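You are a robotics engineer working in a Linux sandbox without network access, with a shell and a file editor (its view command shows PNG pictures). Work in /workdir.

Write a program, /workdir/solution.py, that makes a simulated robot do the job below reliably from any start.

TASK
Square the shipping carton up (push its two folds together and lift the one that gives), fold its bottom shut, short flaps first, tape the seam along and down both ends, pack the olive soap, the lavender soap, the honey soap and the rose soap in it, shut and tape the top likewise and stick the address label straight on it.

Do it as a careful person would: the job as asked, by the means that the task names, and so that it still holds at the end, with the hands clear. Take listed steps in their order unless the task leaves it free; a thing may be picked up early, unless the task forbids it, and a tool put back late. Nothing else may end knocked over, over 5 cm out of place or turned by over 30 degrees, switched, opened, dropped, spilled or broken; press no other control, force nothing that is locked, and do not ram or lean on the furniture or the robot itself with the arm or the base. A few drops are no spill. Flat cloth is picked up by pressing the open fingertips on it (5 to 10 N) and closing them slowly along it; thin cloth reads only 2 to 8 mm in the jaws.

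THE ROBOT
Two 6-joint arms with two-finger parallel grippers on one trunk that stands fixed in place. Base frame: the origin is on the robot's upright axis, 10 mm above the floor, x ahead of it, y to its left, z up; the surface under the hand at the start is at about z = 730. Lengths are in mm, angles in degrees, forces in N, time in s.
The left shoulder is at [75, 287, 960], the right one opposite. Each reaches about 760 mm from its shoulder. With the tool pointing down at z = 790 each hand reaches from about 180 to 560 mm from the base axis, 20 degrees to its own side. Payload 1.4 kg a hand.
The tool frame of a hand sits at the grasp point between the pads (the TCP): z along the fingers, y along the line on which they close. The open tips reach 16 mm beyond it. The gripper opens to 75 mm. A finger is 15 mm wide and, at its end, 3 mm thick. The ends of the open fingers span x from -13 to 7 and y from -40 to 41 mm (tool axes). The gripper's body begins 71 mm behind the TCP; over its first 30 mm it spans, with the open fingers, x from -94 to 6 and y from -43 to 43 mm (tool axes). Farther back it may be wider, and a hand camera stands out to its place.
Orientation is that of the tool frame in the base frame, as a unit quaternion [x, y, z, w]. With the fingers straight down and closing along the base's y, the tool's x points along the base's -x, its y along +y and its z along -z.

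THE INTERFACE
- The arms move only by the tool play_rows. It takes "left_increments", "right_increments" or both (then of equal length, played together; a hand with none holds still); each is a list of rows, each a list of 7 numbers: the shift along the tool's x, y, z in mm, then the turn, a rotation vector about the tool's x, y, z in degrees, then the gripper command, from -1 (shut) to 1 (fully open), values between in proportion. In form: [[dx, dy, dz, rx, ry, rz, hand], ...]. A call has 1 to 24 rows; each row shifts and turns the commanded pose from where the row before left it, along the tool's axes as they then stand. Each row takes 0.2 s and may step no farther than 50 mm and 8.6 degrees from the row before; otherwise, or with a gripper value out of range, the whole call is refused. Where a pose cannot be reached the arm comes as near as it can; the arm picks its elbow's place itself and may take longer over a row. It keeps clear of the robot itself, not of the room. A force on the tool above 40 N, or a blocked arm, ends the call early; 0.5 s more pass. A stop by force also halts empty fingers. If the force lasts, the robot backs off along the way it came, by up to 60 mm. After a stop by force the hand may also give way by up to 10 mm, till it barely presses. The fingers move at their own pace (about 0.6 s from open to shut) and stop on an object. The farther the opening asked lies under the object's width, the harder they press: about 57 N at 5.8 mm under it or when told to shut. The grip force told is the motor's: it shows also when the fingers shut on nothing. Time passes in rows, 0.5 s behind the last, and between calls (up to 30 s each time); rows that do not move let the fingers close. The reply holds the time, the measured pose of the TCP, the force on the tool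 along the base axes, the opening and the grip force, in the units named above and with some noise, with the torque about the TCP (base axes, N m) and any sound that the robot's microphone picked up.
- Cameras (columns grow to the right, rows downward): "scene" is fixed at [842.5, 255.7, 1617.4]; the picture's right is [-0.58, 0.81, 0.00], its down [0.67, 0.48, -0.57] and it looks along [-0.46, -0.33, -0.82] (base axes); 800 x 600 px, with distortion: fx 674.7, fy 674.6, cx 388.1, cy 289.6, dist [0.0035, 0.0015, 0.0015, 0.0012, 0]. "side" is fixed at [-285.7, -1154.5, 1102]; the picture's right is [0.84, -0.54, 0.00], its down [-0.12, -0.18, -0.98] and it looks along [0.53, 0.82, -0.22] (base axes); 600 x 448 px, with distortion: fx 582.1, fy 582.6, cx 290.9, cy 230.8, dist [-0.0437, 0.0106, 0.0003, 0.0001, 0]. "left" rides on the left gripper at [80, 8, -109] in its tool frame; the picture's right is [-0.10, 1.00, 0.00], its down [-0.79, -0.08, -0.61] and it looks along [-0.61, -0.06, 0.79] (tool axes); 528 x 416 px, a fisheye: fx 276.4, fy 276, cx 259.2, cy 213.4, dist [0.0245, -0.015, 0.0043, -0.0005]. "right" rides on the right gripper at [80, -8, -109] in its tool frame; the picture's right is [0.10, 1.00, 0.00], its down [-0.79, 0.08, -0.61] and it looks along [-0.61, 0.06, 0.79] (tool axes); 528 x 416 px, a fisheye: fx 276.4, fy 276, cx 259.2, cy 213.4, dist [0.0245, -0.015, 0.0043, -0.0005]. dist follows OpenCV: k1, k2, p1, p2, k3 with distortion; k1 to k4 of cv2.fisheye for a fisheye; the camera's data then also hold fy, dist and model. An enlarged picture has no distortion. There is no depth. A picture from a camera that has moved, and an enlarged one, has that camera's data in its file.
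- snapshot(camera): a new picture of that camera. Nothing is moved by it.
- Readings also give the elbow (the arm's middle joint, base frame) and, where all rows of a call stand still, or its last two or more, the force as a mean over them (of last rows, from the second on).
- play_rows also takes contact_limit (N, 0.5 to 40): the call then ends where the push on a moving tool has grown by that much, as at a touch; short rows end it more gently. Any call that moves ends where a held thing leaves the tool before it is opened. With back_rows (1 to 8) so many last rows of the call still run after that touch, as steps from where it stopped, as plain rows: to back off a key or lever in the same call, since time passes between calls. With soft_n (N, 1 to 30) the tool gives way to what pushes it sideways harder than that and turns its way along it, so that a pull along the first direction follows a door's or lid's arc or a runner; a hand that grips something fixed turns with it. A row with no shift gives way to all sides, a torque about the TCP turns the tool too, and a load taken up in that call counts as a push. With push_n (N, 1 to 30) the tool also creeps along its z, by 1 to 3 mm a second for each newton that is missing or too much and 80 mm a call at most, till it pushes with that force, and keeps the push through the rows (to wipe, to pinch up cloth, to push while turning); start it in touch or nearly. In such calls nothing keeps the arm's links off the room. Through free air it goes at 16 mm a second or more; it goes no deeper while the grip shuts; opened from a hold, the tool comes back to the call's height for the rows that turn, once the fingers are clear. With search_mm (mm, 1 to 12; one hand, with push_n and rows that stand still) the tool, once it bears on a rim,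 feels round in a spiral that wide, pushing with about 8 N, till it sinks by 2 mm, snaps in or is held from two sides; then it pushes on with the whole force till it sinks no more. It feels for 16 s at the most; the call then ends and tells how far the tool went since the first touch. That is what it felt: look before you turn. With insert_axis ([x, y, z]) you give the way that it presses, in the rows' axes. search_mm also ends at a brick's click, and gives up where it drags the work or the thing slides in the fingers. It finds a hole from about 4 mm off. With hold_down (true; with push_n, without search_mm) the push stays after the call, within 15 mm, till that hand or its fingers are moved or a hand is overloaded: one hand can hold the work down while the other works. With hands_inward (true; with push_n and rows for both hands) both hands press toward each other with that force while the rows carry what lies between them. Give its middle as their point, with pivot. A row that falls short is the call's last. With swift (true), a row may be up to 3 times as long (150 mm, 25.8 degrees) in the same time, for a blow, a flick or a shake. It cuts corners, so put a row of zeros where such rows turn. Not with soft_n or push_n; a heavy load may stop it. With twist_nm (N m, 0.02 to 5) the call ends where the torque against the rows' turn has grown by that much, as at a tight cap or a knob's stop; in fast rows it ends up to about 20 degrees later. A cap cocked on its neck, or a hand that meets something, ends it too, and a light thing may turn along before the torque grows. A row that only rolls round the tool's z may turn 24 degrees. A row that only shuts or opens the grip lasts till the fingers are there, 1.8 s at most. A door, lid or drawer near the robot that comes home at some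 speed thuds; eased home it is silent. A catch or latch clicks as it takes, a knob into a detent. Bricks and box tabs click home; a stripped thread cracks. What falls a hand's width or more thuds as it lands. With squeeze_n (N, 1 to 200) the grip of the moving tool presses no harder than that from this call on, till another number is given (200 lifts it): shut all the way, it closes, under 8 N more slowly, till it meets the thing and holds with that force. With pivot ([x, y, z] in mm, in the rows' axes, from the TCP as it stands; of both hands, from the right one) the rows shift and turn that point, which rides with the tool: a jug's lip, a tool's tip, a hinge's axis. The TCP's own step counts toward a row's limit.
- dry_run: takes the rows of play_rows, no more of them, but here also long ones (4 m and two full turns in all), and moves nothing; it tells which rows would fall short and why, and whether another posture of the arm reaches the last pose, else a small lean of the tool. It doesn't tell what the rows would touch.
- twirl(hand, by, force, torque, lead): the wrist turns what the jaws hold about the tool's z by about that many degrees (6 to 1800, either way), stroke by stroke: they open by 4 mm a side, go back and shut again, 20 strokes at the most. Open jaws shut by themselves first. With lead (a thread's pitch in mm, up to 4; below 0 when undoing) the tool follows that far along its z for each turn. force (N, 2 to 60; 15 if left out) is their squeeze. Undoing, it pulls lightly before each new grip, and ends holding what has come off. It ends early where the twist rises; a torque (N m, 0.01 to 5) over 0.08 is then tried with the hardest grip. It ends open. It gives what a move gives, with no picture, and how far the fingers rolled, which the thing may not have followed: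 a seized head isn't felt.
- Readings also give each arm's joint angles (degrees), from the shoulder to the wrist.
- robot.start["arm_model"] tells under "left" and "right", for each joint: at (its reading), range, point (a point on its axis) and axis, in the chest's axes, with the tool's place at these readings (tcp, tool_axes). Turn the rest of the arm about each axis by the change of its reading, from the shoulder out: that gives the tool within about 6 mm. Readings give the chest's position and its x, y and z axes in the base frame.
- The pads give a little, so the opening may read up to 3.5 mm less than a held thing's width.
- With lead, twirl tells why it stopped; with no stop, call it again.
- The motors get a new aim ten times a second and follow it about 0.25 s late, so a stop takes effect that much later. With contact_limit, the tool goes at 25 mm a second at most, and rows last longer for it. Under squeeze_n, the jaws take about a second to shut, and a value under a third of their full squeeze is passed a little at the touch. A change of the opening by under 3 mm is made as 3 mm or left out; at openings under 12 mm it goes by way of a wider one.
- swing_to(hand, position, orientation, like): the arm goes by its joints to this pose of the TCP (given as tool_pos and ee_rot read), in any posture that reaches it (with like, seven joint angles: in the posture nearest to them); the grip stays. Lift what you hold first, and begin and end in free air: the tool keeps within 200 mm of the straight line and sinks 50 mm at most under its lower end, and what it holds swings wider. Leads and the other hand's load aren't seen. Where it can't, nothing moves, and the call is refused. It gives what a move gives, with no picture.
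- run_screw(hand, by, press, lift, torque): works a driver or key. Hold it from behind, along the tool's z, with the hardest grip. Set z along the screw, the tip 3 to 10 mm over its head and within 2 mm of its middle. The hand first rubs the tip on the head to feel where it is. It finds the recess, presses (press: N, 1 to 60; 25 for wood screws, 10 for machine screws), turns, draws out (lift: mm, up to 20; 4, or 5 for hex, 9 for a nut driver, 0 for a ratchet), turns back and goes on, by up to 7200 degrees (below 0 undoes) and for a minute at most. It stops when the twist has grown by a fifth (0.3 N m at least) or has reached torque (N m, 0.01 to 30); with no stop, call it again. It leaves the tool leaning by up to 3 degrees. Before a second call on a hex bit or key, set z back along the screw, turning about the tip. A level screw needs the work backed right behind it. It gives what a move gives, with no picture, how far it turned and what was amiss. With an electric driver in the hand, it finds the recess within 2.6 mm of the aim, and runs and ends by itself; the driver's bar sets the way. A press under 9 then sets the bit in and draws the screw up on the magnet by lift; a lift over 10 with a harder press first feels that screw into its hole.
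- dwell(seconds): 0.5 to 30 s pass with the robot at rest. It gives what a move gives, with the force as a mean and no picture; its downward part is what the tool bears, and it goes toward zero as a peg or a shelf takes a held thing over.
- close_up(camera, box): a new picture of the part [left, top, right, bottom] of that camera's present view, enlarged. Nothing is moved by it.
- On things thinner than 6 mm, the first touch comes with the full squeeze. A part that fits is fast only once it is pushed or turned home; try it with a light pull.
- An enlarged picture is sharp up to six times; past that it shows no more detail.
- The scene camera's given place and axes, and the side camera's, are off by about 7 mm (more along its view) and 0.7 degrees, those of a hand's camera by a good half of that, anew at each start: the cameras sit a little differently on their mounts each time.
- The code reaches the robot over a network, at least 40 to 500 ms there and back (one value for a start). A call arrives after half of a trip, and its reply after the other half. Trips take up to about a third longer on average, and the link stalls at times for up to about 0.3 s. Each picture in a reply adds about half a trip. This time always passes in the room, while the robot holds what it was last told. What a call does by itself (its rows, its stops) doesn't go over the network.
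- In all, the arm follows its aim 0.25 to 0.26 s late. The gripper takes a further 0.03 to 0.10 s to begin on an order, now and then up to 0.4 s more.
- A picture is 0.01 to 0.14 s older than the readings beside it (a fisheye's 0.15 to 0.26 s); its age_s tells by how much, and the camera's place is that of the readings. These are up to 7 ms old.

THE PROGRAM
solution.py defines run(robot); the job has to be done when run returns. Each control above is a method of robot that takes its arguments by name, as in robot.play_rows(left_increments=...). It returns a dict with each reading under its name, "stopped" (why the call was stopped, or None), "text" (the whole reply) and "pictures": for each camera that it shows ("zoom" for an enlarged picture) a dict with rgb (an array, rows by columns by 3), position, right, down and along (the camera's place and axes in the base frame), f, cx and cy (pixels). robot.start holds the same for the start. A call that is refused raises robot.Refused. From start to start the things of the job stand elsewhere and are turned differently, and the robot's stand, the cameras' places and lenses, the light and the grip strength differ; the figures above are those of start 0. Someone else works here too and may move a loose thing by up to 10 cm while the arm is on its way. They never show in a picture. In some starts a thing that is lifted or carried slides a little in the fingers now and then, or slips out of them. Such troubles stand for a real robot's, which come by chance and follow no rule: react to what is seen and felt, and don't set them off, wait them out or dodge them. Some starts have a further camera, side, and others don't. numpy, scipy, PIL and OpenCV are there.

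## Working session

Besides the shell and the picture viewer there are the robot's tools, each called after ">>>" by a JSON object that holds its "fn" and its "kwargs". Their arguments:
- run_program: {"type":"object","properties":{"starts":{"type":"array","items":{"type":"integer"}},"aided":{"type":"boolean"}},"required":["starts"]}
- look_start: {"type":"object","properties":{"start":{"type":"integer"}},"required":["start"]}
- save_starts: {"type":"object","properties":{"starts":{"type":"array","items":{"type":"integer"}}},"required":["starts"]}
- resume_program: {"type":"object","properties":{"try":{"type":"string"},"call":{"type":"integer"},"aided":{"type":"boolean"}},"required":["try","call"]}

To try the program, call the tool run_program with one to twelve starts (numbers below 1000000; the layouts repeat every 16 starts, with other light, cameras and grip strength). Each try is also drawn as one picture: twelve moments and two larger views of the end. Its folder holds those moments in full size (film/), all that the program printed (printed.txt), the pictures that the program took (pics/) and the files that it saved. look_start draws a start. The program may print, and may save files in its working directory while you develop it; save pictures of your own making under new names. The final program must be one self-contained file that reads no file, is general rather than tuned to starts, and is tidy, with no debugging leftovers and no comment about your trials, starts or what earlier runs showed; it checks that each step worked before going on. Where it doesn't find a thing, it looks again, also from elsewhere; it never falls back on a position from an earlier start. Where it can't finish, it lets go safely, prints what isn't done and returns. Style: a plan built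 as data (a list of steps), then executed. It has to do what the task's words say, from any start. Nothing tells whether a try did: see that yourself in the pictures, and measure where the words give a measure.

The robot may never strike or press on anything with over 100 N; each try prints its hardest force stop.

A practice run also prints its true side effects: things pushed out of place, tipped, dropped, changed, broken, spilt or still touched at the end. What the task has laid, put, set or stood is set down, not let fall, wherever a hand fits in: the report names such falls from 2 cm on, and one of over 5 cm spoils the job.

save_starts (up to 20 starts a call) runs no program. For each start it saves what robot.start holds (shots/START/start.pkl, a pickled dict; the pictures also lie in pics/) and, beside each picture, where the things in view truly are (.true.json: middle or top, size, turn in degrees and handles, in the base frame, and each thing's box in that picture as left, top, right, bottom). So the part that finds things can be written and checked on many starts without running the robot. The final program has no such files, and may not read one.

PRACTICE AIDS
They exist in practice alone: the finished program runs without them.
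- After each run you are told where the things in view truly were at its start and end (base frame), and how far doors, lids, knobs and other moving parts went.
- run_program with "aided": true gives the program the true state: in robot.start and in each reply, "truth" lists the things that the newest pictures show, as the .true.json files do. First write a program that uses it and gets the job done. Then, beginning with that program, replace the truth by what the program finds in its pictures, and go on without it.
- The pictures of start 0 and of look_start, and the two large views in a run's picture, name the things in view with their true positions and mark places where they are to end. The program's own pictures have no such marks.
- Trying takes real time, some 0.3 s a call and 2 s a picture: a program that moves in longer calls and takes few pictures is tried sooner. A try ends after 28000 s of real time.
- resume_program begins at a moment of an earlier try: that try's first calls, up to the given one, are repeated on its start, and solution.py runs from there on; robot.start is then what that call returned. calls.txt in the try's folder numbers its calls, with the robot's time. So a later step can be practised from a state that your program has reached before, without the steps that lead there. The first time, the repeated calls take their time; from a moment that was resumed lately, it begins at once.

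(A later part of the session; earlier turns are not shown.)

View /workdir/dev/m.png

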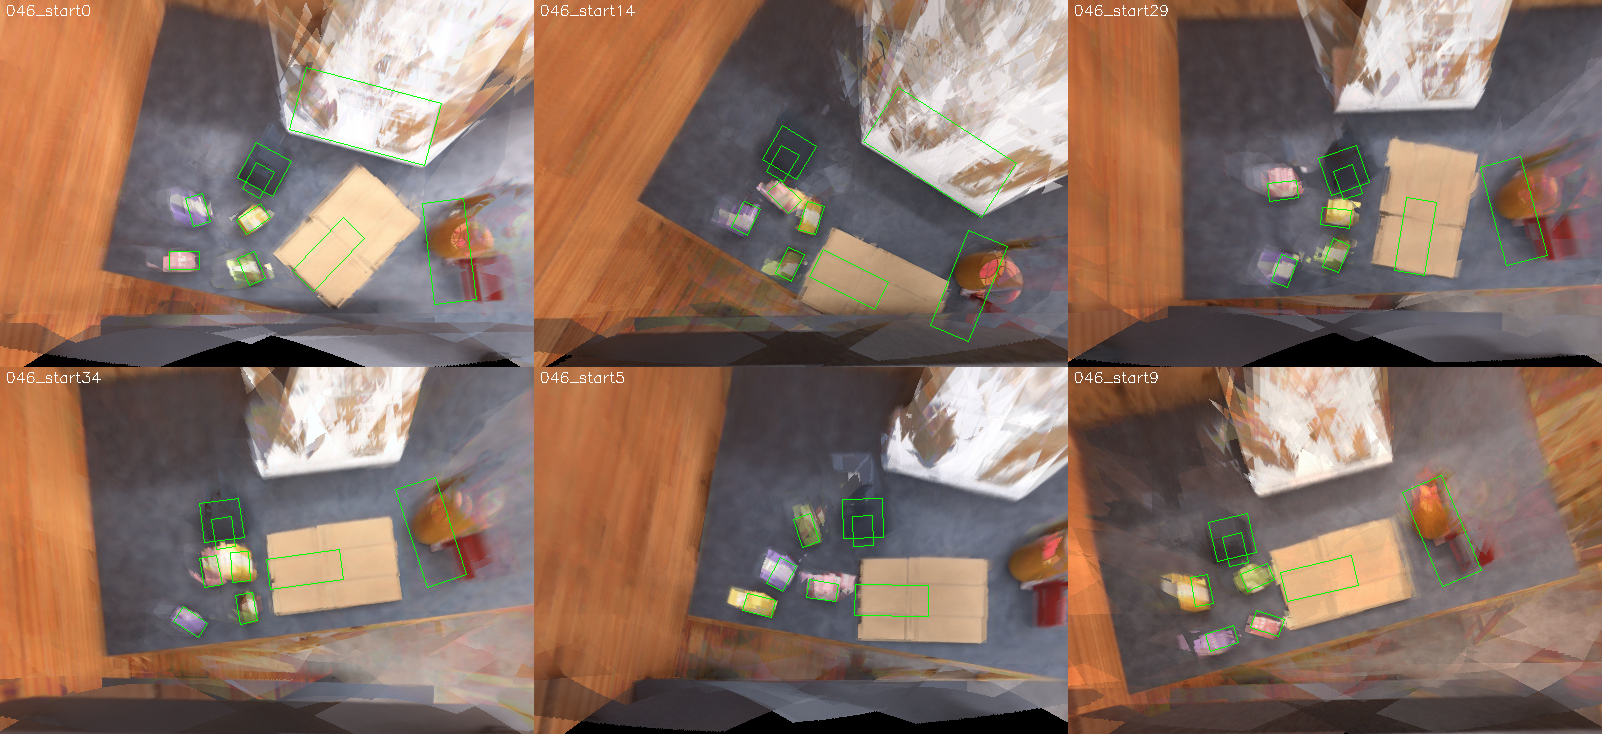

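```bash
cd /workdir && wc -l src/* dev/*.py dev/*.sh && ls runs | tail -20
```

```text
   194 src/a_kin.py
   148 src/ab_room.py
   216 src/b_rig.py
   187 src/c_cal.py
    72 src/e_job.py
   149 src/f_flaps.py
   108 src/g_tape.py
    45 src/h_turn.py
   119 src/i_soap.py
    71 dev/ba.py
    23 dev/ba2.py
    29 dev/ba3.py
    26 dev/ba4.py
    28 dev/ba5.py
    36 dev/ba6.py
    55 dev/base.py
    37 dev/design.py
    14 dev/exp.py
    39 dev/exp1.py
    23 dev/exp2.py
    23 dev/exp_close.py
    14 dev/exp_long.py
    20 dev/fake.py
    19 dev/help.py
  1238 dev/lib.py
    15 dev/map.py
    14 dev/mont.py
    49 dev/stand.py
     5 dev/t.py
    27 dev/t1.py
    21 dev/t2.py
    38 dev/u.py
     4 dev/last.sh
     2 dev/mk.sh
  3108 total
032_start7
033_start7
034_start7
035_start7
036_start7
037_start7
038_start7
039_start7
040_start7
041_start7
042_start7
043_start7
044_start7
045_start7
046_start0
046_start14
046_start29
046_start34
046_start5
046_start9
```

```bash
cd /workdir && cat src/a_kin.py src/ab_room.py
```

```text
import math
from itertools import product

import numpy as np
import cv2
from scipy.spatial.transform import Rotation
from scipy.optimize import least_squares
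from scipy.sparse.csgraph import dijkstra

X, Y, Z = np.eye(3)
SIDES = ("left", "right")
OTHER = {"left": "right", "right": "left"}


def vec(*a):
    return np.array(a, float)


def unit(v):
    v = np.asarray(v, float)
    return v / np.linalg.norm(v)


def rotv(v):
    """Rotation matrix of a rotation vector in degrees."""
    return cv2.Rodrigues(np.radians(np.asarray(v, float)))[0]


def logr(R):
    return Rotation.from_matrix(R).as_rotvec(degrees=True)


def pose(p=(0, 0, 0), R=None):
    T = np.eye(4)
    T[:3, 3] = p
    if R is not None:
        T[:3, :3] = R
    return T


def shift(x=0.0, y=0.0, z=0.0):
    return pose((x, y, z))


def turn(axis, angle, about=(0, 0, 0)):
    R = rotv(np.asarray(axis, float) * angle)
    return pose(about - R @ np.asarray(about, float), R)


def inv(T):
    return pose(-T[:3, :3].T @ T[:3, 3], T[:3, :3].T)


def apply(T, p):
    return np.asarray(p, float) @ T[:3, :3].T + T[:3, 3]


def axes(z, y):
    """Tool axes with the fingers along z that close as nearly as can be along y."""
    z = unit(z)
    x = unit(np.cross(y, z))
    return np.column_stack([x, np.cross(z, x), z])


def blend(A, B, s):
    R = A[:3, :3] @ rotv(s * logr(A[:3, :3].T @ B[:3, :3]))
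    return pose(A[:3, 3] + s * (B[:3, 3] - A[:3, 3]), R)


def apart(A, B):
    """Distance and angle between two poses."""
    return np.linalg.norm(A[:3, 3] - B[:3, 3]), np.linalg.norm(logr(A[:3, :3].T @ B[:3, :3]))


def wrap(a, period=360.0):
    return (a + period / 2) % period - period / 2


def heading(v):
    return math.degrees(math.atan2(v[1], v[0]))


def sn(angle):
    return math.sin(math.radians(angle))


def cs(angle):
    return math.cos(math.radians(angle))


def level(angle):
    return vec(cs(angle), sn(angle), 0)


def down(yaw=0.0):
    return axes(-Z, level(yaw + 90))


TIP = (0, 0, 16)


def touching(p, R, own=TIP):
    """The tool pose with these axes that has one of the tool's own points at p."""
    return pose(p - R @ vec(*own), R)


ARM_BASE = {"left": vec(60, 300, 960), "right": vec(60, -300, 960)}
LINKS = np.array([[20, 0, 0], [0, 0, 264], [-60, 0, 245], [0, 0, 74], [0, 0, 0], [44, 0, 166.3]], float)
JOINT_AXES = np.array([Z, Y, Y, Y, -X, Z])
JOINT_LOW = vec(-148, -88, 2, -88, -88, -118)
JOINT_HIGH = vec(148, 118, 175, 88, 88, 118)


def joints_read(side, reading):
    q = reading[side + "_joint angles"]
    s = 1 if side == "right" else -1
    return vec(s * q[0], q[1], q[3], q[4], s * (90 - q[5]), s * q[6])


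def joints_told(side, q):
    s = 1 if side == "right" else -1
    return [float(v) for v in (s * q[0], q[1], 0, q[2], q[3], 90 - s * q[4], s * q[5])]


def hinge(axis, angles):
    """Rotation matrices about one axis, for an array of angles in degrees."""
    a = np.radians(angles)[..., None, None]
    K = np.array([[0, -axis[2], axis[1]], [axis[2], 0, -axis[0]], [-axis[1], axis[0], 0]])
    return np.eye(3) + np.sin(a) * K + (1 - np.cos(a)) * (K @ K)


def chain(side, q):
    """Frames at the six joints (after their turn) and at the tool, for one or many sets of joint angles."""
    q = np.asarray(q, float)
    frames = np.tile(np.eye(4), (7, *q.shape[:-1], 1, 1))
    p, R = ARM_BASE[side], np.eye(3)
    for j in range(7):
        if j < 6:
            R = R @ hinge(JOINT_AXES[j], q[..., j])
        frames[j, ..., :3, :3], frames[j, ..., :3, 3] = R, p
        p = p + R @ LINKS[min(j, 5)]
    return frames


def forward(side, q):
    return chain(side, q)[6]


def inverse(side, T):
    """Joint angles for one or many tool poses, and how far they stay inside their ranges (negative: out of reach)."""
    R = T[..., :3, :3]
    w = T[..., :3, 3] - R @ LINKS[5] - ARM_BASE[side]
    q1 = np.degrees(np.arctan2(w[..., 1], w[..., 0]))
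    R = hinge(Z, -q1) @ R
    q5 = np.degrees(np.arcsin(np.clip(R[..., 1, 2], -1, 1)))
    pitch = (np.arctan2(R[..., 0, 2], R[..., 2, 2]) + 0.5) % (2 * np.pi) - 0.5
    r = np.hypot(w[..., 0], w[..., 1]) - 20 - 74 * np.sin(pitch)
    h = w[..., 2] - 74 * np.cos(pitch)
    d, a, b = np.hypot(r, h), 264.0, math.hypot(245, 60)
    bend = np.arccos(np.clip((d * d - a * a - b * b) / (2 * a * b), -1, 1))
    q2 = np.degrees(np.arctan2(r, h) - np.arctan2(b * np.sin(bend), a + b * np.cos(bend)))
    q3 = np.degrees(bend + math.atan2(60, 245))
    pitch = np.degrees(pitch)
    R = hinge(X, q5) @ hinge(Y, -pitch) @ R
    q = np.stack([q1, q2, q3, pitch - q2 - q3, q5, np.degrees(np.arctan2(R[..., 1, 0], R[..., 0, 0]))], axis=-1)
    return q, np.minimum(np.minimum(q - JOINT_LOW, JOINT_HIGH - q).min(-1), (a + b - d - 8) / 2)


LINK_MASS = vec(0.15, 1.47, 0.98, 0.47, 0.40, 0.75)
LINK_MIDDLE = np.array([[10, 0, 0], [0, 0, 132], [-54, 0, 122], [0, 0, 55], [-35, 0, 3], [0, 0, 75]], float)
JOINT_GIVE = vec(0, 0.1, 0.1, 0.4, 0.4, 0.4)


def sag(side, q):
    """Degrees by which the joints yield to the arm's weight, unseen by the motors."""
    frames = chain(side, q)
    middles = np.array([apply(T, m) for T, m in zip(frames, LINK_MIDDLE)])
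    torque = np.zeros(6)
    for j in range(6):
        arm = LINK_MASS[j:] @ (middles[j:] - frames[j][:3, 3])
        torque[j] = 9.81e-3 * vec(-arm[1], arm[0], 0) @ frames[j][:3, :3] @ JOINT_AXES[j]
    return JOINT_GIVE * torque


JOINT_STIFFNESS = vec(260, 200, 280, 8.5, 9, 8)


def lean(side, T, loads):
    """The pose to ask for so that the soft joints leave the tool at T, exerting forces at points of its own."""
    q = inverse(side, T)[0]
    frames = chain(side, q)[:6]
    turning = np.einsum("jab,jb->ja", frames[:, :3, :3], JOINT_AXES)
    torque = sum(np.cross(turning, apply(T, at) - frames[:, :3, 3]) @ force for force, at in loads) / 1000
    return forward(side, np.clip(q + np.degrees(torque / JOINT_STIFFNESS), JOINT_LOW, JOINT_HIGH))


# ---------------------------------------------------------------- keeping clear

class Trouble(Exception):
    """A step did not come out as it should."""


def check(fact, otherwise):
    if not fact:
        raise Trouble(otherwise)


def block(place, low, high):
    """A solid box, given by two opposite corners in the axes of a pose."""
    low, high = vec(*low), vec(*high)
    return inv(place @ pose((low + high) / 2)), np.abs(high - low) / 2


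BEAM = block(np.eye(4), (-100, -440, 700), (140, 440, 895))
NO_LOAD = np.zeros((0, 4))
FINGER = np.array([(6, 3, 16), (-6, 3, 16), (6, 6, 0), (-19, 6, 0), (6, 12, -16), (-14, 12, -16), (-34, 12, -16),
                   (7, 20, -33), (-20, 20, -33), (-52, 20, -33), (8, 28, -50), (-18, 28, -50), (-44, 28, -50),
                   (-72, 26, -44), (-94, 28, -52)], float)  # x, thickness, z
FINGERS = np.array([(x, s * y, z, 0) for x, thickness, z in FINGER for y in (0, thickness) for s in (-1, 1)])
PALM = np.array([(x, y, z, 0) for x in (-94, -68, -42, -16, 9) for y in (-43, 43) for z in (-68, -87)]
                + [(-44, 0, z, 30) for z in (-105, -135, -170)] + [(x, 0, -123, 9) for x in (5, 25, 45, 65)]
                + [(-78, 0, -90, 18), (-5, 0, -75, 14), (86, 0, -121, 22)], float)  # balls: x, y, z, radius
ARM = [(1, (0, 0, 90, 40)), (1, (0, 0, 180, 40)), (2, (0, 0, 0, 55)), (2, (-60, 0, 40, 40)), (2, (-60, 0, 95, 35)),
       (2, (-60, 0, 145, 35)), (2, (-60, 0, 195, 35)), (3, (0, 30, 0, 38)), (3, (0, -30, 0, 38)),
       (3, (-62, 0, 74, 40)), (3, (-62, 0, 50, 38))]  # joint, ball
FIST = np.array([(0, 0, 0, 25), (-20, 0, -35, 42), (-20, 0, -70, 50), (-65, 0, -70, 50), (-44, 0, -120, 35),
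                 (-44, 0, -165, 35), (35, 0, -123, 15), (86, 0, -121, 22)], float)
ATTITUDES = np.array([rotv(Z * way) @ rotv(Y * -tilt) @ rotv(Z * (roll - way)) @ down()
                      for tilt in range(12, 76, 8) for way in range(0, 360, 15) for roll in range(0, 360, 15)])


def fingertips(normal, slope=15):
    """Poses that touch a plane through the origin with the very tips of the shut fingers."""
    own = np.vstack([FINGERS, PALM])
    heights = normal @ ATTITUDES @ (own[:, :3] - TIP).T - own[:, 3]
    lowest = heights[:, :8].min(1)
    rise = (heights[:, 8:] - lowest[:, None]) / np.linalg.norm(own[8:, :3] - TIP, axis=1)
    return np.array([touching(-lowest[k] * normal, ATTITUDES[k]) for k in np.flatnonzero(rise.min(1) > sn(slope))])


def placed(side, q, own):
    """Centres and radii of the arm's balls and of those that ride with the tool, at one or many postures."""
    frames = chain(side, q)
    tool = own[..., :3] @ np.swapaxes(frames[6][..., :3, :3], -1, -2) + frames[6][..., None, :3, 3]
    arm = np.stack([frames[j][..., :3, :3] @ ball[:3] + frames[j][..., :3, 3] for j, ball in ARM], axis=-2)
    return np.concatenate([tool, arm], axis=-2), np.r_[own.reshape(-1, *own.shape[-2:])[0, :, 3], [ball[3] for _, ball in ARM]]


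def bulk(side, q, load=NO_LOAD):
    return placed(side, q, np.vstack([FIST, load]))


def sweep(side, poses, load=NO_LOAD):
    centres, radii = bulk(side, inverse(side, np.array(poses))[0], load)
    return centres.reshape(-1, 3), np.tile(radii, len(centres))


def hidden(eyes, points, balls):
    """Whether a ball lies between each eye and each point."""
    line = points - eyes[..., None, :]
    off = balls[0] - eyes[..., None, :]
    length = (line**2).sum(-1)[..., None]
    both = line @ np.swapaxes(off, -1, -2)
    s = np.clip(both / length, 0, 1)
    return ((off**2).sum(-1)[..., None, :] - 2 * s * both + s * s * length < balls[1]**2).any(-1)


def distance(points, solids):
    """How far points lie outside the nearest of the solids (negative: inside)."""
    least = np.full(np.shape(points)[:-1], 999.0)
    for inside, half in solids:
        d = np.abs(apply(inside, points)) - half
        least = np.minimum(least, np.linalg.norm(np.maximum(d, 0), axis=-1) + np.minimum(d.max(-1), 0))
    return least


class Room:
    """The obstacles round one arm."""

    def __init__(self, table, solids, other=None):
        self.table, self.solids, self.other = table, solids, other

    def clearance(self, side, q, opening=0.0, load=NO_LOAD):
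        own = np.vstack([FINGERS, PALM, load])
        spread = np.zeros(own.shape)
        spread[:len(FINGERS), 1] = np.resize((-0.5, 0.5), len(FINGERS))
        points, radii = placed(side, q, own + np.multiply.outer(opening, spread))
        least = (distance(points, self.solids) - radii).min(-1)
        # The table's height is known better than the rest, and the fingertips may touch it.
        least = np.minimum(least, 3 * (points[..., 16:, 2] - radii[16:] - self.table).min(-1))
        if self.other is not None:
            points, radii = bulk(side, q, load)
            gaps = np.linalg.norm(points[..., None, :] - self.other[0], axis=-1) - self.other[1] - radii[:, None]
            least = np.minimum(least, gaps.min((-1, -2)))
        return least

    def ease(self, side, paths, opening=0.0, load=NO_LOAD):
        """A mark for each path, from its least clearance and joint margin; one over zero can be gone."""
        q, margin = inverse(side, np.asarray(paths))
        marks = 1.5 * margin.min(-1)
        fit = marks > 0
        if fit.any():
            both = np.stack([marks[fit], self.clearance(side, q[fit], opening, load).min(-1)])
            marks[fit] = np.minimum(both, 18).min(0) + 0.1 * np.minimum(both, 30).min(0) + 0.02 * np.minimum(both, 50).sum(0)
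        return marks

    def choose(self, side, paths, what, opening=0.0, load=NO_LOAD, dislike=0.0, until=None):
        """The easiest of some paths, judged up to a pose."""
        paths = np.asarray(paths)
        marks = self.ease(side, paths[:, :until], opening, load)
        if marks.max() < 1:
            raise Trouble(f"the {side} hand has no clear way to {what}")
        return paths[np.where(marks < 1, -999, marks - dislike).argmax()]

    def route(self, side, start, end, opening, load):
        """Poses to go through by the joints, from one pose to another."""
        ends = [start, end]
        near = [shift(0, 0, up) @ T @ shift(0, 0, -back) for T in ends for up, back in
                ((0, 60), (0, 130), (70, 0), (150, 0), (240, 0), (100, 80))]
        q, margin = inverse(side, np.array(ends + near))
        high = [(a, *rest) for a in (q[0, 0], q[1, 0], 0) for rest in ((-5, 85, 55, 0, 0), (-25, 115, 45, 0, 0))]
        raised = [np.clip(a - lift, JOINT_LOW + 5, JOINT_HIGH - 5) for a in q[:2]
                  for lift in (vec(0, 15, 0, 0, 0, 0), vec(0, 35, 0, 0, 0, 0))]
        nodes = np.vstack([q[:2], q[2:][margin[2:] > 5], high, raised])
        wanted = min(25, self.clearance(side, q[:2], opening, load).min() - 1)
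        costs = np.abs((nodes[:, None] - nodes) * (1.5, 1.5, 1, 1, 1, 1)).max(-1) + 8
        least = np.full(costs.shape, np.nan)
        while True:
            before = dijkstra(costs, indices=0, return_predecessors=True)[1]
            way = [1]
            while way[0] != 0:
                way.insert(0, before[way[0]])
            untried = [(a, b) for a, b in zip(way, way[1:]) if np.isnan(least[a, b])]
            if not untried:
                break
            for a, b in untried:
                steps = np.linspace(nodes[a], nodes[b], int(costs[a, b] / 2))
                least[a, b] = self.clearance(side, steps, opening, load).min()
                costs[a, b] += 20 * max(0, wanted - least[a, b]) + 1000 * (least[a, b] < min(wanted, 2) - 3)
        if least[way[:-1], way[1:]].min() < min(wanted, 2) - 3:
            raise Trouble(f"the {side} hand finds no clear way")
        return forward(side, nodes[way[1:]])
```

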